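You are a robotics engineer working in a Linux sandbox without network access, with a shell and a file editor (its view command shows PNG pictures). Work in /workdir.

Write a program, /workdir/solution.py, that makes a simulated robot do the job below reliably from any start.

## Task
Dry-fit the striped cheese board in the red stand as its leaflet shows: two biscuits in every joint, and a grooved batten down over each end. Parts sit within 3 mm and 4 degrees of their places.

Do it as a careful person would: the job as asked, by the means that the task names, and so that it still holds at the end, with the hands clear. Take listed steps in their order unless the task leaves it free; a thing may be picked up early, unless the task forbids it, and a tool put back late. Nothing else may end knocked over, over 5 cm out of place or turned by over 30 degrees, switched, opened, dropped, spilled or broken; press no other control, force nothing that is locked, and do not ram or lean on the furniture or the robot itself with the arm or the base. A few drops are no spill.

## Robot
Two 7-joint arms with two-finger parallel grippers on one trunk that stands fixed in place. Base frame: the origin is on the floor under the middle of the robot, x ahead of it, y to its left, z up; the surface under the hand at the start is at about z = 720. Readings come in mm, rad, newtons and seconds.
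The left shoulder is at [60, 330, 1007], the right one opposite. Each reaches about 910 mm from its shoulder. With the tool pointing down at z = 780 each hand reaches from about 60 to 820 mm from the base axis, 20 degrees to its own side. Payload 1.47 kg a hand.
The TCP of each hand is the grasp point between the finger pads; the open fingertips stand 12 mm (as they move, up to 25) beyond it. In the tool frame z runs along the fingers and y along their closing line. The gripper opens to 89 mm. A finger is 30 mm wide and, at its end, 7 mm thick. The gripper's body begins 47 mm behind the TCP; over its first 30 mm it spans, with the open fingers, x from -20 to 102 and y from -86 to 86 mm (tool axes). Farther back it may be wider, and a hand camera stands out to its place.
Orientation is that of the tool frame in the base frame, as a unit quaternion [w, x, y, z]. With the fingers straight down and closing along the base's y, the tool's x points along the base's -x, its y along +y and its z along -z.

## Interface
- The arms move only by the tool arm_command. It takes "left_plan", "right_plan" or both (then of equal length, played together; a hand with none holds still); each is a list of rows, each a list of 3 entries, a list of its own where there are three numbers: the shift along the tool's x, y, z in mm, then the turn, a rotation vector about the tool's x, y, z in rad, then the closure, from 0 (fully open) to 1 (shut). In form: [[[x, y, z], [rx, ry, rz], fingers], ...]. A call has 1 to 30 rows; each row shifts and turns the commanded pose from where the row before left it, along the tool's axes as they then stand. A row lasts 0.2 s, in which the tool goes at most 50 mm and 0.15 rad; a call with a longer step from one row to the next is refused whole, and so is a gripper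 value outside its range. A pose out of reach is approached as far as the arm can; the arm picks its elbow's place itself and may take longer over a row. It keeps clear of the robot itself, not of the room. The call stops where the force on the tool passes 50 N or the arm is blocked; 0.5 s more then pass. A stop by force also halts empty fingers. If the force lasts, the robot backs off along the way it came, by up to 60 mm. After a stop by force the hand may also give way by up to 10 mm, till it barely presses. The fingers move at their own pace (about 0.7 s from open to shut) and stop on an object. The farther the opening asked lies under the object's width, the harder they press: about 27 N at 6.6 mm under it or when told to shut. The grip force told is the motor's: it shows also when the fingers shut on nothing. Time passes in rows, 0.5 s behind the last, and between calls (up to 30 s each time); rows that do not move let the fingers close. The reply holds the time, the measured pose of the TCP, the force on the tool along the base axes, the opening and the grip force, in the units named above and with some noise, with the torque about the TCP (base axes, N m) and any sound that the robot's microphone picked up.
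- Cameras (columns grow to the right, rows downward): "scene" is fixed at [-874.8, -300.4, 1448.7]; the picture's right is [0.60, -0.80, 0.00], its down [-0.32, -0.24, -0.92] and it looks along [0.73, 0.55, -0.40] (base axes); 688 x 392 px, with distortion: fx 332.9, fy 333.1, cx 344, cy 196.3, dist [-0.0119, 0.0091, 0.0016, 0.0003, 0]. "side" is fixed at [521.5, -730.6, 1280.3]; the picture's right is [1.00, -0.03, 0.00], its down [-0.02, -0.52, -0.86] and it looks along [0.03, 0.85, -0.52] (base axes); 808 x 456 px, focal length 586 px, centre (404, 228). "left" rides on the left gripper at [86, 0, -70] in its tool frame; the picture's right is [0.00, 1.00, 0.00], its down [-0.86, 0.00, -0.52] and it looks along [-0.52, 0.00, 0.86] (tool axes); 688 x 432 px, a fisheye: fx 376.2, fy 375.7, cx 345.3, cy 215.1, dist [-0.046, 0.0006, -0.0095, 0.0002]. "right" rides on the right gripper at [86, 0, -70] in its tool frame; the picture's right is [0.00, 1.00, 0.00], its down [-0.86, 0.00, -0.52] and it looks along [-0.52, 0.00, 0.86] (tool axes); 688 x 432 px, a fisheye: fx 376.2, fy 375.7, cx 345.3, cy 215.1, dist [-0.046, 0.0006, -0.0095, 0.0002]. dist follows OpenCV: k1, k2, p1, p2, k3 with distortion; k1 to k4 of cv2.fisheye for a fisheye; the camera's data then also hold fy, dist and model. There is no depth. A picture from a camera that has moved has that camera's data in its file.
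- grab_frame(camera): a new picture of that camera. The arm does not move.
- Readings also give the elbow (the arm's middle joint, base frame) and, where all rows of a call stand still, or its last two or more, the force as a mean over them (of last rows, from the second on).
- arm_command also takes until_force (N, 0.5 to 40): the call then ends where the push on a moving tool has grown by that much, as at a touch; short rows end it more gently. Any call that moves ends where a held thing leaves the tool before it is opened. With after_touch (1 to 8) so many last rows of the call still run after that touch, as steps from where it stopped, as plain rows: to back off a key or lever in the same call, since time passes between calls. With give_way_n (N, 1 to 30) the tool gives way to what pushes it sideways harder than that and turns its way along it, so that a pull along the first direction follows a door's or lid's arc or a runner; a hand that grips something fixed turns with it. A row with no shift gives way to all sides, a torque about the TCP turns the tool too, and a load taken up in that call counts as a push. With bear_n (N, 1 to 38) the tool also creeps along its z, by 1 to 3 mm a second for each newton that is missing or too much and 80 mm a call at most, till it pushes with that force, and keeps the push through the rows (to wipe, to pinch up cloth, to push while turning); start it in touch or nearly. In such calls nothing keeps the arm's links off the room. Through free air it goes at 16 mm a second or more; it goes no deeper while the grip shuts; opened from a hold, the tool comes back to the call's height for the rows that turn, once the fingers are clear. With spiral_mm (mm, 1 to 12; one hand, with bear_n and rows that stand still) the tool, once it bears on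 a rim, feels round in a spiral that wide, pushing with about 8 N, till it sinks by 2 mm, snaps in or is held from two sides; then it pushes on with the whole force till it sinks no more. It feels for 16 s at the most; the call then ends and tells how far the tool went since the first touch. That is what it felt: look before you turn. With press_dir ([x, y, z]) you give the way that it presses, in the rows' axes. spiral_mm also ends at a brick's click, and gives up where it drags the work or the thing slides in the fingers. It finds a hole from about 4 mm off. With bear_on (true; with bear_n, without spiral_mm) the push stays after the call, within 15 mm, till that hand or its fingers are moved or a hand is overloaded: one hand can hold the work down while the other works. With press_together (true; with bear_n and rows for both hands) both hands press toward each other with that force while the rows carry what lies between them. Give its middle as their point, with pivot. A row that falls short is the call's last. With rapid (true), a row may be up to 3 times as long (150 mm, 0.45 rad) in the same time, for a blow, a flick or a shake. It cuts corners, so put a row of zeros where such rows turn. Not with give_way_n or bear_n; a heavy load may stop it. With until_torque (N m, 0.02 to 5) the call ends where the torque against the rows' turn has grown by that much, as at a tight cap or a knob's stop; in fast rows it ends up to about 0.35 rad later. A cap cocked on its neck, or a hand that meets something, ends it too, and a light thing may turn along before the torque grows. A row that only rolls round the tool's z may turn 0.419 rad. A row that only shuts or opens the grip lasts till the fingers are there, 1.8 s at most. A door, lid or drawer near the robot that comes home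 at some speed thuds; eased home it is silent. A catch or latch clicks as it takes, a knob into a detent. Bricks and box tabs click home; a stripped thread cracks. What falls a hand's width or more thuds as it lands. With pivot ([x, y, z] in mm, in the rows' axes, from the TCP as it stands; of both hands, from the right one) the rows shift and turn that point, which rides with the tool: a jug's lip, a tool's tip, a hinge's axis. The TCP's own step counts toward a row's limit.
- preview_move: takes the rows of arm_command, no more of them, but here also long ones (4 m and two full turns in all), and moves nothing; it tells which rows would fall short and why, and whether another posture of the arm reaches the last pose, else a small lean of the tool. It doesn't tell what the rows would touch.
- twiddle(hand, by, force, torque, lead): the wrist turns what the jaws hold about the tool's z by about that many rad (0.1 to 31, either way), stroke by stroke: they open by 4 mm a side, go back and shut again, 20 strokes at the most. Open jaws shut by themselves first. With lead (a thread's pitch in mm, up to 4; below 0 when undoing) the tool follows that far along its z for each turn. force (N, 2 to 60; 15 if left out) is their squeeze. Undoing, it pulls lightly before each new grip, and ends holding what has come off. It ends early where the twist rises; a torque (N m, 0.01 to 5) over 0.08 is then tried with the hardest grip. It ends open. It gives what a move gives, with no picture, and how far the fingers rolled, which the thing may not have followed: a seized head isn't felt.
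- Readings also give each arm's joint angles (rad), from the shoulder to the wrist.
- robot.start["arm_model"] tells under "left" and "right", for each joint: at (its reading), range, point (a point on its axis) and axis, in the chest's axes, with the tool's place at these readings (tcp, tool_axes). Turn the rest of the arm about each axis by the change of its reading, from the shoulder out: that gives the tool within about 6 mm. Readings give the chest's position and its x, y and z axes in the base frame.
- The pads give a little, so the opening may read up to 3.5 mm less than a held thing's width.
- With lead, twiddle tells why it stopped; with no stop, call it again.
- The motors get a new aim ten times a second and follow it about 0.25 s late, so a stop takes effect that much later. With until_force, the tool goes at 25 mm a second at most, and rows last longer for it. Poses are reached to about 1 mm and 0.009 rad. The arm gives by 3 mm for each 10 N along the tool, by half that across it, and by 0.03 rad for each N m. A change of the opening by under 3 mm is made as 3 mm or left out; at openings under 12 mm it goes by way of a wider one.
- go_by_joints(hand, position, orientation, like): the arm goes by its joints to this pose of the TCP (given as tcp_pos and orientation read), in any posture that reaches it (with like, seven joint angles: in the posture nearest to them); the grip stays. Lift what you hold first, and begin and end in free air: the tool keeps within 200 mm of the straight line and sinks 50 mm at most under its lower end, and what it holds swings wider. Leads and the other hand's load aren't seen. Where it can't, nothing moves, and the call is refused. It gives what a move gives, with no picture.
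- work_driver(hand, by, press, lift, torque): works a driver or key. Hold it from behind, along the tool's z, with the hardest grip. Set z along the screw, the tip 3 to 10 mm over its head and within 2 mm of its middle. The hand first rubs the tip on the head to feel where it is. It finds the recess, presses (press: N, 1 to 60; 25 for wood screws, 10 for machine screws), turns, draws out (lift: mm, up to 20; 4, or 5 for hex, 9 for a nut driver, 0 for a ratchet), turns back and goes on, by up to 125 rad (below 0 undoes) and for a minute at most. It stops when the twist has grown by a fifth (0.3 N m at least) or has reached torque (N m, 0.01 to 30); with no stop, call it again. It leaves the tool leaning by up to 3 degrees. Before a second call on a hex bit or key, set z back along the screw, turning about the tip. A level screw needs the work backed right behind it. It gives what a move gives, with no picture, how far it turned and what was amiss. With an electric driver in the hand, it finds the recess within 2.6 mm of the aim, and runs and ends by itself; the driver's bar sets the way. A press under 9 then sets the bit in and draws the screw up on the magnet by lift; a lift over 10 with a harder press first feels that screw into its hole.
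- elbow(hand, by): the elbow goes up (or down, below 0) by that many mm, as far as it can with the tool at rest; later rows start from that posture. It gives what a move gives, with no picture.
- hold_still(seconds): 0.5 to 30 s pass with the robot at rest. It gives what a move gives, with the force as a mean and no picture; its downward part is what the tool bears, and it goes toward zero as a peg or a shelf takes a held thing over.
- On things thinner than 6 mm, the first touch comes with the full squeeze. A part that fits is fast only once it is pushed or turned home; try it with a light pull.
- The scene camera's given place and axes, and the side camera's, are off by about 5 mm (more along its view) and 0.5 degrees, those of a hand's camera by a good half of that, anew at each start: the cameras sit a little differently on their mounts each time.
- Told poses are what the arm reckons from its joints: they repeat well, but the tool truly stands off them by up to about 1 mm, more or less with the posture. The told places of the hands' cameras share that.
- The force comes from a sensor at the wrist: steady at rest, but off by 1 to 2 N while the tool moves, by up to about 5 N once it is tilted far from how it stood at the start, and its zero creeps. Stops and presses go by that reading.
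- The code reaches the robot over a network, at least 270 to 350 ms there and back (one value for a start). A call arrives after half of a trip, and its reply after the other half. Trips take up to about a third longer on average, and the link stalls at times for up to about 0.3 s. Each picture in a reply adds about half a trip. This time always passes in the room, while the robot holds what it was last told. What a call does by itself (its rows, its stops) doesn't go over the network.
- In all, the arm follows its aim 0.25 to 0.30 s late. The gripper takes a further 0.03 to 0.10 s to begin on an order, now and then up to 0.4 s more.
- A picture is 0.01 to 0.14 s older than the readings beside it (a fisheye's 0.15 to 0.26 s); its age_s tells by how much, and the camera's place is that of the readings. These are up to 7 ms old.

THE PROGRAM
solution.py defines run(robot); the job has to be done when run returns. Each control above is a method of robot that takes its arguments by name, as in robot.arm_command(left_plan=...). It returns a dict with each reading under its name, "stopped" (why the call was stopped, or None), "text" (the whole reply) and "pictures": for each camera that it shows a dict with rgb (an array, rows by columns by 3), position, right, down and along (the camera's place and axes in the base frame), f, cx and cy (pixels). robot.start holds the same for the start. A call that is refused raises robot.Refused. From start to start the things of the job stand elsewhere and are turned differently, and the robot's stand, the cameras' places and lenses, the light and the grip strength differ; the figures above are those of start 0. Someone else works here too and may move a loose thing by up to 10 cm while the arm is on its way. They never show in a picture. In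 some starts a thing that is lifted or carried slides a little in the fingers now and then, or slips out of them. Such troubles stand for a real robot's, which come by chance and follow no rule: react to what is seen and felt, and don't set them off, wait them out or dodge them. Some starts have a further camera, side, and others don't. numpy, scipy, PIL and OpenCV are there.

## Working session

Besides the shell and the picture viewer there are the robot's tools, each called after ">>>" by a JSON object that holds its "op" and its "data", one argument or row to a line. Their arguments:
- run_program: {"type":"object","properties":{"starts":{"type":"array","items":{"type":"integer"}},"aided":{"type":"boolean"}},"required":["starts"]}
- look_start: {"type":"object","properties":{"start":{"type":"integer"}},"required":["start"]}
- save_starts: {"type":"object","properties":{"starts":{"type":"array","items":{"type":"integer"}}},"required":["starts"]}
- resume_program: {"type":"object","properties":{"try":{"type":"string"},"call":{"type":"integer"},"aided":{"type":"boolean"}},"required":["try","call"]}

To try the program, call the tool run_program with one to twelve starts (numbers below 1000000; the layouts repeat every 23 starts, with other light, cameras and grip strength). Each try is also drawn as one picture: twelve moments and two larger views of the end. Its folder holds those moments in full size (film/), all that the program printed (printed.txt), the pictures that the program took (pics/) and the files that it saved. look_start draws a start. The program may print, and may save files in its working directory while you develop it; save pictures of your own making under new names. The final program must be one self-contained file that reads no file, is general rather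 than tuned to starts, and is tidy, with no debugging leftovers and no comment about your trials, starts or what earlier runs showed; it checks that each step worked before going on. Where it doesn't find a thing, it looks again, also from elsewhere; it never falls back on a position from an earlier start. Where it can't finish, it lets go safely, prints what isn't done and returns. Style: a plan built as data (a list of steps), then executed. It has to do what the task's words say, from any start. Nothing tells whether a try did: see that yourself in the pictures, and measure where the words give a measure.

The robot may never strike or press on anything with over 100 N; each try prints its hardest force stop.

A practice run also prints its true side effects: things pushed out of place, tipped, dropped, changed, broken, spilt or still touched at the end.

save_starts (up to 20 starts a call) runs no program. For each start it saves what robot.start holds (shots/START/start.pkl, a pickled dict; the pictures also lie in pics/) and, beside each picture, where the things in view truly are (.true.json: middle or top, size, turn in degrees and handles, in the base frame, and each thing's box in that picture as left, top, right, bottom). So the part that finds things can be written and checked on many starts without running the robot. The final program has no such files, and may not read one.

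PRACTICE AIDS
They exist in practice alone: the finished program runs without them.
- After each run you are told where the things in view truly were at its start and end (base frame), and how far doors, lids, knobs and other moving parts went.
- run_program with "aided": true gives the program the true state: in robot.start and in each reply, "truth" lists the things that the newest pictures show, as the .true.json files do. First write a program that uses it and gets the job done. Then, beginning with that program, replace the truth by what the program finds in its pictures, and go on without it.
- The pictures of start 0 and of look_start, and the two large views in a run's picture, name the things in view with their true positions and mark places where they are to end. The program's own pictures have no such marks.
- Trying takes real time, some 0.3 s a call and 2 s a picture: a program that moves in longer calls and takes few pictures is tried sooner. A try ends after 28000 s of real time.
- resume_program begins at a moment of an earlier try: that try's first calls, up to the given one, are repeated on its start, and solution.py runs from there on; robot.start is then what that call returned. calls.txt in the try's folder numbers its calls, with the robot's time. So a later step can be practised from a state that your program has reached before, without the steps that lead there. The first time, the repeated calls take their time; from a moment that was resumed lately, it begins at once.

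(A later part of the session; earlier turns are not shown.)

```bash
cd /workdir && cat src/12_edges.py src/14_gripper.py src/16_parts.py
```

```text
# ---------------------------------------------------------------- fitting shapes to the edges in pictures

EDGE_NOISE = 0.25  # pixels


def facing(pieces, eye):
    """Edge pieces (middle, half span, outward direction) with that direction made square to the line of sight."""
    normal = np.cross(pieces[:, 1], pieces[:, 0] - eye)
    normal /= np.linalg.norm(normal, axis=1, keepdims=True)
    normal *= np.where(np.sum(normal * pieces[:, 2], axis=1) < 0, -1.0, 1.0)[:, None]
    return np.stack([pieces[:, 0], pieces[:, 1], normal], axis=1)


def cut_edge(start, end, count, *directions):
    """An edge as short pieces: rows of middle, half span and the directions given."""
    ends = np.linspace(start, end, count + 1)
    return [[(a + b) / 2, (b - a) / 2, *directions] for a, b in zip(ends, ends[1:])]


class Shape:
    """A prism: its section runs anticlockwise in the first two of the axes named, and piece tells how long the
    pieces of its edges are along each of its own axes."""

    def __init__(self, size, section, axes, piece):
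        self.half = np.array(size, float) / 2
        rise = UP * self.half[axes[2]]
        corners = np.array([[*point, 0.0] for point in section])
        sides = np.roll(corners, -1, axis=0) - corners
        sides /= np.linalg.norm(sides, axis=1, keepdims=True)
        normals = np.cross(sides, UP)
        sharp = np.sum(sides * np.roll(sides, 1, axis=0), axis=1) < 0.8
        pieces = []
        for i, (corner, side, normal) in enumerate(zip(corners, sides, normals)):
            j = (i + 1) % len(corners)
            start, end = corner + side * sharp[i], corners[j] - side * sharp[j]
            for way in (1, -1):
                count = math.ceil(np.linalg.norm(end - start) / piece[axes[np.abs(side).argmax()]])
                pieces += cut_edge(start + way * rise, end + way * rise, count, normal, way * UP)
            if sharp[i] and np.cross(sides[i - 1], side)[2] > 0:
                count = math.ceil(2 * rise[2] / piece[axes[2]])
                pieces += cut_edge(corner - rise + UP, corner + rise - UP, count, normal, normals[i - 1])
        self.pieces = np.array(pieces)[..., np.argsort(axes)]

    def box(self, pose):
        return Box(pose, self.half)

    def only(self, wanted):
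        """The shape with just those edge pieces whose middles pass a test."""
        shape = copy.copy(self)
        shape.pieces = self.pieces[wanted(*self.pieces[:, 0].T)]
        return shape

    def edges(self, view, pose, floor):
        """The pieces that border a face turned to the camera and lie above the floor."""
        eye = pose.to_local(view.camera.p)
        middle, span, first, second = self.pieces.transpose(1, 0, 2)
        sight = (eye - middle) / np.linalg.norm(eye - middle, axis=1, keepdims=True)
        shown = np.maximum(np.sum(first * sight, axis=1), np.sum(second * sight, axis=1)) > 0.2
        shown &= pose.to_base(middle)[:, 2] > floor
        return facing(np.stack([middle, span, first + second], axis=1)[shown], eye)


def both_ends(half_section):
    return [*half_section, *[(-u, -v) for u, v in half_section]]


def stave_section():
    (x, y), (tip, tongue) = STAVE[:2] / 2, (STAVE[0] / 2 + TONGUE[0], TONGUE[1] / 2)
    return both_ends([(x, -y), (x, -tongue), (tip, -tongue), (tip, tongue), (x, tongue), (x, y)])


def biscuit_section():
    x, z = BISCUIT[[0, 2]] / 2
    radius = (x * x + z * z) / (2 * z)
    angles = np.linspace(1, -1, 9)[:-1] * math.asin(x / radius)
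    return both_ends([(radius * math.sin(a), radius * math.cos(a) + z - radius) for a in angles])


def batten_section():
    (x, y), lip, floor, groove = BATTEN[:2] / 2, BATTEN[0] / 2 - LIP_CHAMFER, BATTEN[0] / 2 - GROOVE[0], GROOVE[1] / 2
    return [(lip, y), (-x, y), (-x, -y), (lip, -y), (lip, -groove), (floor, -groove), (floor, groove), (lip, groove)]


STAND_SHAPE = Shape(STAND, both_ends([STAND[:2] * (0.5, -0.5), STAND[:2] / 2]), (0, 1, 2), (20.0, 9.0, 20.0))
STAVE_SHAPE = Shape(STAVE + [2 * TONGUE[0], 0, 0], stave_section(), (0, 1, 2), (12.0, 2.5, 12.0))
BISCUIT_SHAPE = Shape(BISCUIT, biscuit_section(), (0, 2, 1), (10.0, 4.0, 10.0))
BATTEN_SHAPE = Shape(BATTEN, batten_section(), (0, 1, 2), (4.5, 4.5, 12.0))
BATTEN_END = BATTEN_SHAPE.only(lambda x, y, z: (z > BATTEN[2] / 2 - 1) & ((x < 1 - BATTEN[0] / 2) | (abs(y) > BATTEN[1] / 2 - 1)))


class Profiles:
    """Colour contrast across each edge piece, as a function of the offset from it."""

    STEP = 0.15

    def __init__(self, view, pose, pieces, reach, brighter_outside=False):
        self.view, self.pieces = view, pieces
        self.middle = pose.to_base(pieces[:, 0])
        span, self.normal = pieces[:, 1] @ pose.R.T, pieces[:, 2] @ pose.R.T
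        margin = 8
        count = int(reach / self.STEP) + margin
        offsets = np.arange(-count, count + 1) * self.STEP
        along = np.linspace(-0.92, 0.92, 13)
        points = (self.middle[:, None, None] + along[:, None, None] * span[:, None, None]
                  + offsets[:, None] * self.normal[:, None, None])
        colours, seen = view.sample(points)
        slope = gaussian_filter1d(colours.mean(1), 2.5, axis=1, order=1) / self.STEP
        contrast = np.maximum(slope.sum(2), 0) / 1.7 if brighter_outside else np.linalg.norm(slope, axis=2)
        self.seen = minimum_filter1d(seen.all(1), 9, axis=1)[:, margin:-margin]
        self.contrast = contrast[:, margin:-margin] * self.seen
        self.offsets = offsets[margin:-margin]

    def support(self, shifts):
        """How well the pieces lie on edges when they are offset by each row of shifts."""
        value = np.log1p(self.contrast / 6.0)
        index = np.clip(np.round((shifts - self.offsets[0]) / self.STEP).astype(int), 0, len(self.offsets) - 1)
        return value[np.arange(len(value)), index].sum(-1)

    def peaks(self, least=3.0):
        """The pieces that show an edge, and the pixel at which each shows it."""
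        c = self.contrast
        is_peak = np.zeros(c.shape, bool)
        is_peak[:, 1:-1] = ((c[:, 1:-1] >= c[:, :-2]) & (c[:, 1:-1] > c[:, 2:])
                            & self.seen[:, :-2] & self.seen[:, 2:])
        weighted = c * is_peak * np.exp(-(self.offsets / self.offsets[-1]) ** 2)
        rows = np.flatnonzero(weighted.max(1) > least)
        best = weighted[rows].argmax(1)
        before, top, after = (c[rows, best + k] for k in (-1, 0, 1))
        offset = self.offsets[best] + self.STEP * 0.5 * (before - after) / (before - 2 * top + after - 1e-9)
        return self.pieces[rows], self.view.project(self.middle[rows] + offset[:, None] * self.normal[rows])

    def in_sight(self):
        return self.pieces[self.seen[:, len(self.offsets) // 2]]


def edge_gaps(view, camera, pose, pieces, pixels):
    """Distance in pixels by which found edges lie outside the projected pieces."""
    middle = pieces[:, 0]
    a, b, c = view.project(pose.to_base([middle, middle + 0.05 * pieces[:, 1], middle + 0.2 * pieces[:, 2]]), camera)
    across = (b - a)[:, ::-1] * [1, -1]
    across /= np.linalg.norm(across, axis=1, keepdims=True) + 1e-12
    across *= np.sign(np.sum(across * (c - a), axis=1))[:, None]
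    return np.sum(across * (pixels - a), axis=1)


def solve(gaps, leeway):
    """Robust least squares: the parameters, each held near zero by its leeway, that close the gaps."""
    leeway = np.asarray(leeway, float)

    def residuals(x):
        gap = gaps(x * leeway) / EDGE_NOISE
        return np.concatenate([np.sign(gap) * 2.0 * np.sqrt(np.log1p(gap * gap / 4.0) + 1e-12), x])

    plain = least_squares(lambda x: np.concatenate([gaps(x * leeway) / EDGE_NOISE, x]),
                          np.zeros(len(leeway)), loss="soft_l1", f_scale=2.0, max_nfev=25).x
    return least_squares(residuals, plain, max_nfev=25).x * leeway


def best_step(sights, pose, slack, size):
    """Coarse search, within the slack, for the shift and turn with most edge support."""
    counts = np.minimum(np.ceil(slack / np.repeat([0.6, 0.6 / size], 3)), [45, 20, 20, 20, 20, 20]).astype(int)
    steps = np.stack(np.meshgrid(*[np.linspace(-s, s, 2 * n + 1) for s, n in zip(slack, counts)]), -1).reshape(-1, 6)
    score = -0.3 * np.sum((steps / np.maximum(slack, 1e-9)) ** 2, axis=1)
    for view, pieces in sights:
        effect = np.hstack([pieces[:, 2], np.cross(pieces[:, 0], pieces[:, 2])])
        score += Profiles(view, pose, pieces, (np.abs(effect) @ slack).max() + 1.0).support(steps @ effect.T)
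    return steps[score.argmax()]


def locate(views, shape, guess, slack, leeway, floor=BENCH_Z + 2, whole=True):
    """Moves a guessed pose onto the edges seen.

    Slack is how far to search and leeway how far the guess is trusted, as shifts and turns in its own axes.
    Returns the pose and the share of the edges in sight that were found, lengthwise or crosswise, whichever is less.
    Unless the whole pose is asked for, the ends may be out of sight.
    """
    def sights(pose):
        pairs = [(view, shape.edges(view, pose, floor)) for view in views]
        return [(view, pieces) for view, pieces in pairs if len(pieces)]

    slack = np.array(slack, float)
    step = best_step(sights(guess), guess, slack, shape.half.max())
    for reach in (1.5, 1.2, 0.9):
        pose, searched = guess.nudged(step), step * (slack > 0)
        profiles = [Profiles(view, pose, pieces, reach) for view, pieces in sights(pose)]
        found = [(profile.view, *profile.peaks()) for profile in profiles]
        if not found:
            return guess, 0.0

        def gaps(x):
            moved = guess.nudged(searched + x[:6])
            return np.concatenate([edge_gaps(view, view.camera, moved, pieces, pixels) - x[6]
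                                   for view, pieces, pixels in found])

        change = solve(gaps, [*leeway, 0.2])
        step = searched + change[:6]
    matched = np.concatenate([pieces for _, pieces, _ in found])[np.abs(gaps(change)) < 1.2]
    in_sight = np.concatenate([profile.in_sight() for profile in profiles])
    found, sought = (np.bincount(np.abs(pieces[:, 1, 0]) > 1e-6, minlength=2) for pieces in (matched, in_sight))
    crosswise, lengthwise = found / np.maximum(sought, 1)
    if not whole and (crosswise < 0.4 or sought[0] < 2):
        return guess.nudged(step * [0, 1, 1, 1, 1, 1]), lengthwise * (sought[1] > 5)
    return guess.nudged(step), min(crosswise, lengthwise)


def best_fit(fits):
    return max(fits, key=lambda fit: fit[1])


def edge_strength(views, shape, pose, floor=BENCH_Z + 2):
    """How sharply the pictures show the edges of a thing at this pose."""
    sights = [(view, shape.edges(view, pose, floor)) for view in views]
    return sum(np.log1p(Profiles(view, pose, pieces, 0.45).contrast.max(1) / 6.0).sum() for view, pieces in sights if len(pieces))


def locate_resting(views, shape, guess, shift, twist, floor=BENCH_Z + 2, whole=True):
    """Locates a thing that rests at a known height and may only be shifted, and twisted about the vertical."""
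    upright = np.abs(guess.R[2]) > 0.7
    slack = [*np.where(upright, 0.0, shift), *np.where(upright, twist, 0.0)]
    leeway = [*np.where(upright, 1.0, 2.0), *np.where(upright, max(twist, 0.004) / 2, 0.002)]
    return locate(views, shape, guess, slack, leeway, floor, whole)


def locate_top(views, shape, guess, shift, twist, whole=True):
    """Locates a resting thing by the edges of its top alone."""
    return locate_resting(views, shape, guess, shift, twist, shape.box(guess).corners()[:, 2].max() - 6.0, whole)


def locate_held(view, shape, expected):
    """Locates a gripped thing, which can only have slid in the plane of the finger pads. The camera sees just the tip
    of a biscuit and the upper end of a batten."""
    if shape is BISCUIT_SHAPE:
        pose, share = locate([view], shape, expected, [8, 0, 0, 0, 0, 0], [4, 0.5, 0.3, 0.003, 0.003, 0.005])
        return pose if share > 0.4 else expected, 1.0
    if shape is BATTEN_SHAPE:
        views, guesses = [view.uncovered()], [expected.raised(-drop) for drop in range(0, 50, 8)]
        fits = [locate(views, BATTEN_END, guess, [8, 0, 4, 0, 0, 0], [4, 0.5, 4, 0.002, 0.002, 0.01]) for guess in guesses]
        return max(fits, key=lambda fit: edge_strength(views, BATTEN_END, fit[0]))
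    pose, share = locate([view], shape, expected, [10, 0.6, 9, 0, 0, 0], [5, 0.5, 3, 0.003, 0.003, 0.005], whole=False)
    slid = abs(expected.to_local(pose.p)[0]) > 1.5 or expected.p[2] - pose.p[2] > 2.5
    return pose if slid else expected, share


# ---------------------------------------------------------------- the gripper and its camera

FULL_OPENING = 89.0
FINGER_REACH = 24.5  # from the TCP to the fingertips, nearly shut
FINGER_WIDTH = 30.0
CAMERA_TILT = math.radians(31.1)
NOMINAL_MOUNT = Pose([86, 0, -70], turn([0, -CAMERA_TILT, 0]) @ turn([0, 0, math.pi / 2]))
BODY = [Box.between((-25, -56, -100), (35, 56, -45)), Box.between((-40, -42, -200), (40, 42, -90)),
        Box.between((30, -16, -100), (112, 16, -62)), Box.between((-55, -55, -300), (55, 55, -200))]


def finger_boxes(opening):
    """The fingers and their links in tool axes."""
    tip, x, y = FINGER_REACH - 14.0 * (opening / FULL_OPENING) ** 2.2, FINGER_WIDTH / 2, opening / 2
    stages = [(7.5, tip - 20, tip), (13.5, tip - 45, tip - 16), (28.0, tip - 62, tip - 40), (53.0 - 0.25 * y, -80, -38)]
    return [Box.between((-x, side * y, low), (x, side * (y + thickness), high))
            for thickness, low, high in stages for side in (1, -1)]


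def open_finger_edges():
    """What the camera sees of the fully open fingers against the background, in tool axes."""
    lines = [((15, 47.3, 10.2), (15, 50.8, 10.2), 1, (0, 0, 1)),
             ((11, 44.4, 10.2), (-9, 44.4, 10.1), 3, (0, 0, 1)),
             ((-14.25, 44.4, 5), (-14.25, 44.4, -20), 4, (-1, 0, 0)),
             ((15, 52.1, 8.5), (15, 52.1, -5), 2, (0, 1, 0)),
             ((15, 53.1, -9), (15, 53.15, -27), 3, (0, 1, 0)),
             ((9, 65.2, -36.8), (9, 71.5, -43.1), 2, (0, 0.74, 0.67))]
    pieces = facing(np.array([piece for line in lines for piece in cut_edge(*line)]), NOMINAL_MOUNT.p)
    return np.concatenate([pieces, pieces * [1, -1, 1]])


def calibrate_mount(pictures):
    """Where the camera truly sits on the hand, from the open fingers, and the share of their edges found."""
    view, edges = View(pictures[0], NOMINAL_MOUNT), open_finger_edges()
    view.rgb = np.mean([picture["rgb"] for picture in pictures], axis=0, dtype=np.float32)
    across = np.arange(-7, 7.1, 0.4)
    grid = np.stack(np.meshgrid(across, across, np.arange(-8, 8.1, 1.0)), -1).reshape(-1, 3)
    score = Profiles(view, Pose(), edges, 10.0, brighter_outside=True).support(-grid @ NOMINAL_MOUNT.R.T @ edges[:, 2].T)
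    view.camera = NOMINAL_MOUNT.nudged([*grid[score.argmax()], 0, 0, 0])
    for reach in (1.5, 0.9):
        pieces, pixels = Profiles(view, Pose(), edges, reach, brighter_outside=True).peaks(2.0)

        def gaps(x):
            return edge_gaps(view, NOMINAL_MOUNT.nudged(x[:6]), Pose(), pieces, pixels) - x[6]

        step = solve(gaps, [3, 3, 4, 0.005, 0.005, 0.005, 0.2])
        view.camera = NOMINAL_MOUNT.nudged(step[:6])
    return view.camera, np.sum(np.abs(gaps(step)) < 0.8) / len(edges)


# ---------------------------------------------------------------- the parts and the leaflet

@dataclass(eq=False)
class Kind:
    """A kind of part and how it is handled."""
    name: str
    wood: str
    shape: Shape
    symmetries: tuple  # the axes about which a half turn leaves it the same
    leans: tuple  # of the tool toward its far end, in degrees, best first
    spots: tuple  # for the fingertips, best first: how far along it and how far down its sides
    slack_axis: int  # about which it may be tilted a little as it goes in
    travel: float  # how far it goes down into its joint
    push: float  # the force that seats it, in N


def stave_kind(name, wood, symmetries):
    spots = tuple((along, 19.0) for along in (0, -15, 15, -30, 30, -45))
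    return Kind(name, wood, STAVE_SHAPE, symmetries, (38, 44, 50, 56, 30), spots, 0, POCKET_DEPTH, 8.0)


BOTTOM_STAVE = stave_kind("slotted walnut stave", "walnut", (2,))
TOP_STAVE = stave_kind("plain walnut stave", "walnut", (2,))
MAPLE_STAVE = stave_kind("maple stave", "maple", (0, 1, 2))
CHERRY_STAVE = stave_kind("cherry stave", "cherry", (0, 1, 2))
OVAL_BISCUIT = Kind("biscuit", "beech", BISCUIT_SHAPE, (0, 1, 2), (40, 46, 52, 58, 32, 24), ((3, 9.0),),
                    0, BISCUIT[2] / 2, 4.0)
GROOVED_BATTEN = Kind("batten", "oak", BATTEN_SHAPE, (0,), (42, 36, 48, 54, 30, 60, 68), ((-2, 48), (-2, 60), (-2, 72)),
                      2, BATTEN[2], 8.0)


@dataclass(eq=False)
class Part:
    kind: Kind
    pose: Pose
    free: bool = False  # on the bare bench, and not in a rack, holder or joint

    @property
    def box(self):
        return self.kind.shape.box(self.pose)

    @property
    def floor(self):
        """The height from which it is in sight."""
        return 2.0 + (BENCH_Z if self.free else HOLDER_Z if self.kind is GROOVED_BATTEN else BENCH_Z + RACK[2] - 1.0)

    def carried(self, frame):
        return Part(self.kind, frame * self.pose)

    def twins(self):
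        """The poses in which it would look the same."""
        return [self.pose, *[self.pose.half_turned(axis) for axis in self.kind.symmetries]]


@dataclass(eq=False)
class Step:
    """One step of the leaflet: a part, at its place in the stand's axes."""
    name: str
    part: Part


def leaflet_steps():
    steps, floor = [], STAND[2] / 2 - POCKET_DEPTH
    for level, kind in enumerate((BOTTOM_STAVE, MAPLE_STAVE, CHERRY_STAVE, MAPLE_STAVE, TOP_STAVE)):
        joint = floor + level * STAVE[2]
        for end, way in (("left", 1), ("right", -1)) if level else ():
            steps.append(Step(f"{end} biscuit of joint {level}", Part(OVAL_BISCUIT, Pose([way * SLOT_OFFSET, 0, joint]))))
        steps.append(Step(f"stave {level + 1}, the {kind.name}", Part(kind, Pose([0, 0, joint + STAVE[2] / 2]))))
    batten = Pose([-(STAVE[0] + BATTEN[0]) / 2 - BATTEN_PLAY, 0, floor + BATTEN[2] / 2])
    for end, yaw in (("right", 0.0), ("left", math.pi)):
        steps.append(Step(f"{end} batten", Part(GROOVED_BATTEN, Pose(R=turn(UP * yaw)) * batten)))
    return steps
```

```bash
cd /workdir && cat src/20_find.py src/22_stray.py
```

```text
# ---------------------------------------------------------------- finding things on the bench

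ALL_YAWS = np.radians(np.arange(0.0, 180.0, 3.0))


def chroma(colours):
    """Redness and blueness, free of brightness."""
    logs = np.log(np.asarray(colours) + 6.0)
    return np.stack([logs[..., 0] - logs[..., 1], logs[..., 2] - logs[..., 1]], -1)


class PlanView:
    """The bench as seen from straight above, resampled from one picture at chosen heights."""

    PITCH = 2.0
    X = np.arange(440.0, 960.0, PITCH)
    Y = np.arange(-620.0, 660.0, PITCH)

    def __init__(self, view):
        self.view = view
        colours, seen = self.at(BENCH_Z)
        tints = chroma(colours)
        near = seen & ((self.X > 500) & (self.X < 840))[:, None] & (np.abs(self.Y) < 400)
        green = near & (tints.sum(-1) < np.percentile(tints.sum(-1)[near], 60)) & (tints[..., 0] < 0.05)
        green &= np.linalg.norm(tints - np.median(tints[green], axis=0), axis=-1) < 0.1
        self.bench = np.median(colours[green], axis=0)

    def at(self, z):
        colours, seen = self.view.sample(self.grid(z))
        return cv2.GaussianBlur(colours, (0, 0), 0.6), seen

    def tints(self, z):
        """Redness, blueness and brightness against the bench, and where they are seen."""
        colours, seen = self.at(z)
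        shift = chroma(colours) - chroma(self.bench)
        return shift[..., 0], shift[..., 1], colours.sum(-1) / self.bench.sum(), seen

    @classmethod
    def grid(cls, z):
        x, y = np.meshgrid(cls.X, cls.Y, indexing="ij")
        return np.stack([x, y, np.full_like(x, z)], -1)

    @classmethod
    def place(cls, row, column):
        return np.array([cls.X[0] + row * cls.PITCH, cls.Y[0] + column * cls.PITCH])


def ramp(value, low, high):
    return np.clip((value - low) / (high - low), 0.0, 1.0)


# How much a colour, given as redness, blueness and brightness against the bench, looks like each material.
MATERIALS = {
    "maple": lambda r, b, v: ramp(v, 1.04, 1.2) * ramp(r, 0.38, 0.3),
    "cherry": lambda r, b, v: ramp(r, 0.25, 0.33) * ramp(b, -0.14, -0.21) * ramp(v, 0.4, 0.55),
    "walnut": lambda r, b, v: ramp(r, 0.22, 0.3) * ramp(r, 0.72, 0.6) * ramp(b, -0.26, -0.18) * ramp(v, 1.1, 0.95),
    "red": lambda r, b, v: ramp(r, 0.5, 0.65) * ramp(b, -0.2, -0.1),
    "blue": lambda r, b, v: ramp(b, 0.15, 0.28) * ramp(v, 1.0, 0.85) * ramp(r, 0.25, 0.15),
    "beech": lambda r, b, v: ramp(r - b, 0.1, 0.35),
    "oak": lambda r, b, v: ramp(r, 0.18, 0.26) * ramp(b, -0.08, -0.16),
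    "not bench": lambda r, b, v: np.maximum(ramp(np.hypot(r, b), 0.06, 0.12), ramp(v, 1.15, 1.27)),
}


def material_map(plans, material, z):
    """How far the pictures that see a place at this height agree on the material there."""
    total, count = 0.0, 0.0
    for plan in plans:
        *tints, seen = plan.tints(z)
        total, count = total + MATERIALS[material](*tints) * seen, count + seen
    return (total / np.maximum(count, 1)).astype(np.float32)


def column_map(plans, material, heights):
    """Where the material may stand through all of these heights: no picture shows anything else there."""
    column, count = 1.0, 0
    for plan, z in itertools.product(plans, heights):
        *tints, seen = plan.tints(z)
        column, count = np.minimum(column, np.where(seen, MATERIALS[material](*tints), 1.0)), count + seen
    return (column * (count >= len(heights))).astype(np.float32)


def find_bars(image, length, width, count, yaws, least=0.3):
    """The best separate places (score, xy, yaw) of a bar of this size in a plan image."""
    flank = 7.0
    half = int((math.hypot(length, width) / 2 + flank) / PlanView.PITCH) + 1
    x, y = np.mgrid[-half:half + 1, -half:half + 1] * PlanView.PITCH
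    scores = []
    for yaw in yaws:
        along, across = np.abs(x * math.cos(yaw) + y * math.sin(yaw)), np.abs(y * math.cos(yaw) - x * math.sin(yaw))
        outside = np.maximum(along - length / 2, across - width / 2)
        core, rim = ramp(outside, 0.5, -1.5), ramp(outside, 0.5, 2.5) * (outside < flank)
        kernel = (core / core.sum() - rim / rim.sum()).astype(np.float32)
        scores.append(cv2.filter2D(image, -1, kernel, borderType=cv2.BORDER_CONSTANT))
    best, which = np.max(scores, axis=0), np.argmax(scores, axis=0)
    bars = []
    while len(bars) < count and best.max() > least:
        cell = np.unravel_index(best.argmax(), best.shape)
        xy, yaw = PlanView.place(*cell), yaws[which[cell]]
        bars.append((float(best[cell]), xy, yaw))
        local = Pose.level([*xy, 0], yaw).to_local(PlanView.grid(0.0))
        best[(np.abs(local[..., 0]) < 0.75 * length + 8) & (np.abs(local[..., 1]) < width + 6)] = 0
    return bars


def slot_contrast(view, stave):
    """How much darker a stave's top is where its slots would be; None if that isn't in view."""
    along = np.add.outer([-SLOT_OFFSET, SLOT_OFFSET], np.linspace(-20, 20, 12)).ravel()
    lines = [[[x, y, STAVE[2] / 2] for x in along] for y in (-5.5, -1.2, 0, 1.2, 5.5)]
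    colours, seen = view.sample(stave.to_base(lines))
    if seen.all(0).sum() < 8:
        return None
    level = colours[:, seen.all(0)].sum(-1).mean(1)
    return 1.0 - level[1:4].min() / level[[0, 4]].mean()


def groove_contrast(views, batten):
    """How far the place of the groove in a batten's upper end differs in colour from the wood beside it."""
    patch = np.array([[x, y, BATTEN[2] / 2] for x in (-2, 0, 2) for y in (-2, 0, 2)])
    total = 0.0
    for view in views:
        colours, seen = view.sample(batten.to_base([patch + [(BATTEN[0] - GROOVE[0]) / 2, 0, 0], patch - [2, 0, 0]]))
        total += seen.all() * np.abs(np.diff(np.log(colours.mean(1) + 6.0), axis=0)).sum()
    return total


def locate_standing_batten(views, middle, shift):
    """Locates a batten that stands near a place, turned any way."""
    fits = [locate_resting(views, BATTEN_SHAPE, Pose.level(middle, yaw), shift, 0.3, HOLDER_Z + 2) for yaw in 2 * ALL_YAWS[::5]]
    pose, share = max(fits, key=lambda fit: edge_strength(views, BATTEN_SHAPE, fit[0], HOLDER_Z + 2))
    return max((pose, pose.half_turned()), key=lambda way: groove_contrast(views, way)), share


class Survey:
    """What a few pictures from above show on the bench."""

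    def __init__(self, views):
        self.views, self.plans = views, [PlanView(view) for view in views]
        self.bare = np.zeros((len(PlanView.X), len(PlanView.Y)), bool)
        for plan in self.plans:
            *tints, seen = plan.tints(BENCH_Z)
            self.bare |= seen & (MATERIALS["not bench"](*tints) < 0.5)

    def bare_share(self, box, near, far):
        """How much bare bench there is between these distances from a box's footprint."""
        distance = box.distance(PlanView.grid(box.pose.p[2]))
        ring = (distance > near) & (distance < far)
        return self.bare[ring].sum() / max(ring.sum(), 1)

    def nearest_views(self, point):
        return sorted(self.views, key=lambda view: np.linalg.norm(view.camera.p - point))[:2]

    def refined(self, shape, guess):
        """A level thing's pose from the picture that shows its top best, and the share of its edges found."""
        pose, share = best_fit(locate_top([view], shape, guess, (22.0, 4.0, 4.0), 0.04) for view in self.nearest_views(guess.p))
        return Pose.level([*pose.p[:2], guess.p[2]], pose.yaw), share

    def stand(self):
        """The stand's pose, with its x to the robot's left."""
        image = material_map(self.plans, "red", BENCH_Z + STAND[2])
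        for _, xy, yaw in find_bars(image, *STAND[:2], 1, ALL_YAWS, least=0.5):
            pose, share = self.refined(STAND_SHAPE, Pose.level([*xy, BENCH_Z + STAND[2] / 2], yaw))
            if share > 0.5:
                return pose
        return None

    def rack(self):
        """The blue biscuit rack, as a box."""
        blue = (material_map(self.plans, "blue", BENCH_Z + RACK[2]) > 0.4).astype(np.uint8)
        blue = cv2.morphologyEx(blue, cv2.MORPH_CLOSE, np.ones((11, 11), np.uint8))
        blue = cv2.morphologyEx(blue, cv2.MORPH_OPEN, np.ones((25, 25), np.uint8))
        contours, _ = cv2.findContours(blue, cv2.RETR_EXTERNAL, cv2.CHAIN_APPROX_SIMPLE)
        contours = [c for c in contours if 0.5 < cv2.contourArea(c) * PlanView.PITCH ** 2 / RACK[:2].prod() < 1.5]
        if not contours:
            return None
        (column, row), _, degrees = cv2.minAreaRect(max(contours, key=cv2.contourArea))
        return Box(Pose.level([*PlanView.place(row, column), BENCH_Z + RACK[2] / 2], -math.radians(degrees)), RACK / 2)

    def staves(self, wanted, taken):
        """As many of the wanted kinds of stave as stand on edge on the bench, clear of the boxes taken."""
        z, bars, staves = BENCH_Z + STAVE[2], [], []
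        standing = column_map(self.plans, "not bench", (BENCH_Z + 2, z - 2))
        for wood in sorted({kind.wood for kind in wanted}):
            image = material_map(self.plans, wood, z) * standing
            bars += [(score, wood, Pose.level([*xy, z - STAVE[2] / 2], yaw))
                     for score, xy, yaw in find_bars(image, STAVE[0] + TONGUE[0], STAVE[1], 5, ALL_YAWS, least=0.4)]
        wanted = list(wanted)
        for _, wood, guess in sorted(bars, key=lambda bar: -bar[0]):
            box, kinds = STAVE_SHAPE.box(guess), [kind for kind in wanted if kind.wood == wood]
            if not kinds or self.bare_share(box, 5, 30) < 0.3 or any(box.gap(other) < -4 for other in taken):
                continue
            pose, _ = self.refined(STAVE_SHAPE, guess)
            contrasts = [slot_contrast(view, pose) for view in self.nearest_views(pose.p)]
            slots_up = next((contrast for contrast in contrasts if contrast is not None), 0.0) > 0.2
            kind = min(kinds, key=lambda k: (k is TOP_STAVE) == slots_up)
            upside_down = wood == "walnut" and (kind is TOP_STAVE) == slots_up
            staves.append(Part(kind, pose.half_turned(0) if upside_down else pose, free=True))
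            wanted.remove(kind)
            taken = [*taken, box]
        return staves

    def biscuits(self, rack, count):
        """The biscuits that stand in the rack."""
        inside = rack.grown([-3, -3, 9]).distance(PlanView.grid(rack.pose.p[2])) < 0
        image = (material_map(self.plans, "beech", BISCUIT_RACKED_Z + 4) * inside).astype(np.float32)
        yaws = rack.pose.yaw + np.array([0.0, math.pi / 2])
        return [Part(OVAL_BISCUIT, Pose.level([*xy, BISCUIT_RACKED_Z], yaw))
                for _, xy, yaw in find_bars(image, BISCUIT[0] - 4, BISCUIT[1] + 1, count, yaws, least=0.25)]

    def battens(self, count, holder, taken):
        """The battens that stand in their holder or on the bench."""
        image = column_map(self.plans, "oak", np.linspace(HOLDER_Z + 20, BENCH_Z + BATTEN[2] - 3, 5))
        battens = []
        for _, xy, _ in find_bars(image, *BATTEN[:2], 8, ALL_YAWS[::5], least=0.5):
            free = holder is not None and holder.distance([*xy, holder.pose.p[2]]) > 0
            guess = Part(GROOVED_BATTEN, Pose([*xy, BENCH_Z + BATTEN[2] / 2 if free else BATTEN_RACKED_Z]))
            apart = all(box.distance(guess.pose.p) > 20 for box in taken)
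            if len(battens) < count and apart and self.bare_share(guess.box, 30, 70) > 0.3:
                pose, share = locate_standing_batten(self.nearest_views(guess.pose.p), guess.pose.p, 3.0)
                if share > 0.45:
                    battens.append(Part(GROOVED_BATTEN, Pose.level(guess.pose.p, pose.yaw), free))
        return battens

    def parts(self, wanted, rack, holder, taken):
        """As many of the wanted parts as are to be seen."""
        return (self.staves([kind for kind in wanted if kind.shape is STAVE_SHAPE], taken)
                + self.biscuits(rack, wanted.count(OVAL_BISCUIT)) + self.battens(wanted.count(GROOVED_BATTEN), holder, taken))


def holder_of(battens):
    """The block in which two battens stand."""
    if len(battens) < 2:
        return None
    a, b = (batten.pose.p[:2] for batten in battens)
    return Box(Pose.level([*(a + b) / 2, HOLDER_Z - HOLDER[2] / 2], math.atan2(*(b - a)[::-1])), HOLDER / 2)


# ---------------------------------------------------------------- finding parts that have fallen

def faces_of(shape, margin=0.0):
    """Points over a part's faces, or a margin outside of them, and the outward area that each stands for."""
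    points, areas, half = [], [], shape.half + margin
    counts = np.clip(np.round(half / 2.5), 2, 14).astype(int)
    for axis, way in itertools.product(range(3), (1, -1)):
        lines = [[way] if k == axis else (np.arange(n) + 0.5) * 2 / n - 1 for k, n in enumerate(counts)]
        face = np.stack(np.meshgrid(*lines), -1).reshape(-1, 3) * half
        points += list(face)
        areas += [np.eye(3)[axis] * way * 4 * half.prod() / half[axis] / len(face)] * len(face)
    points, areas = np.array(points), np.array(areas)
    if shape is BISCUIT_SHAPE:
        taper = 1 - (points[:, 0] / half[0]) ** 2
        points[:, 2], areas[:, :2] = points[:, 2] * taper, areas[:, :2] * taper[:, None]
    return points, areas


class StrayWood:
    """The wood in some pictures that the wooden things already known don't account for."""

    def __init__(self, views, wooden):
        self.views, self.maps = [view.behind(wooden) for view in views], []
        for view in views:
            r, b = np.moveaxis(chroma(cv2.GaussianBlur(view.rgb, (0, 0), 0.7)) - chroma(view.bench), -1, 0)
            wood = ramp(r - b, 0.1, 0.25) * (1.0 - MATERIALS["red"](r, b, None))
            wood = cv2.medianBlur((2 * wood - 1).astype(np.float32), 3)
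            known = view.behind([box.grown(2.5) for box in wooden]).clear
            self.maps.append(np.where(np.isinf(known), wood, 0.0).astype(np.float32))

    def evidence(self, points):
        """For each picture: 1 where it shows such wood, -1 where it shows none, 0 where it can't tell."""
        return [cv2.remap(image, view.project(points).astype(np.float32), None, cv2.INTER_LINEAR)
                for view, image in zip(self.views, self.maps)]

    def lumps(self, area):
        """The points of each space that such wood may fill, over this area of the plan and down to near the bench."""
        grid = np.stack([PlanView.grid(BENCH_Z + height)[::2, ::2] for height in np.arange(2.0, 180.0, 5.0)])
        evidence = np.array([self.evidence(level) for level in grid])
        labels, _ = label((evidence.min(1) > -0.3) & ((evidence > 0.3).sum(1) >= 2) & area[::2, ::2], np.ones((3, 3, 3)))
        lumps = [grid[labels == k] for k in np.unique(labels[:6])[1:]]
        return sorted([lump for lump in lumps if len(lump) >= 12], key=len)[-8:]

    def cover(self, faces, origins, turns):
        """For many poses of a part: how much such wood its outline covers in all pictures, less what else it covers,
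        and how much of it the pictures can tell."""
        points, areas = (np.einsum("nij,mj->nmi", turns, vectors) for vectors in faces)
        points += origins[:, None]
        cover, told = 0.0, 0.0
        for view, evidence in zip(self.views, self.evidence(points)):
            sight = view.camera.p - points
            area = np.maximum(np.sum(areas * sight, axis=-1), 0.0) / np.linalg.norm(sight, axis=-1)
            cover, told = cover + np.sum(area * evidence, axis=1), told + np.sum(area * np.abs(evidence), axis=1)
        sunk = np.maximum(BENCH_Z - points[..., 2].min(1), 0.0)
        return cover - 0.03 * sunk * told, told

    def fit(self, shape, guess, spread):
        """Moves and turns a part till it best covers the wood. Returns its pose and the area covered."""
        rng, faces = np.random.default_rng(0), faces_of(shape)
        lengthwise = shape.half == shape.half.max()
        mean, scatter = np.zeros(6), np.diag(np.square([*np.where(lengthwise, 2.0, 1.0) * spread, *np.where(lengthwise, 0.25, 0.12)]))
        for _ in range(14):
            steps = rng.multivariate_normal(mean, scatter, 100)
            cover, told = self.cover(faces, guess.to_base(steps[:, :3]), guess.R @ turn(steps[:, 3:]))
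            best = np.argsort(-cover)[:16]
            scatter = 0.3 * scatter + 0.7 * (steps[best] - mean).T @ (steps[best] - mean) / len(best)
            mean = steps[best].mean(0)
        return guess.nudged(mean), cover.max()

    def likeness(self, shape, pose):
        """1 where there is such wood all over a part's outline and none round it."""
        (cover, told), (wide_cover, wide_told) = (self.cover(faces_of(shape, margin), pose.p[None], pose.R[None]) for margin in (0, 8))
        return (cover / (told + 50.0) - (wide_cover - cover) / (wide_told - told + 50.0)).item() / 2

    def fit_rolled(self, shape, guess, spread):
        """The best fit for any roll about the part's length."""
        along = np.eye(3)[shape.half.argmax()]
        return best_fit(self.fit(shape, guess * Pose(R=turn(along * roll)), spread) for roll in ALL_YAWS[::15])

    def find(self, shape, area):
        """The pose of a part that lies about in this area of the plan, and its likeness."""
        fits = [(None, 0.0)]
        for lump in self.lumps(area):
            middle = lump.mean(0)
            along = np.linalg.eigh(np.cov((lump - middle).T))[1][:, -1]
            if 0.4 < np.ptp(lump @ along) / (2 * shape.half.max()) < 2.0:
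                R = Rotation.align_vectors([along, UP], np.roll(np.eye(3), -shape.half.argmax(), axis=0)[:2], [100, 1])[0]
                pose, _ = self.fit_rolled(shape, Pose(middle, R.as_matrix()), 6.0)
                fits.append((pose, self.likeness(shape, pose)))
        return best_fit(fits)
```

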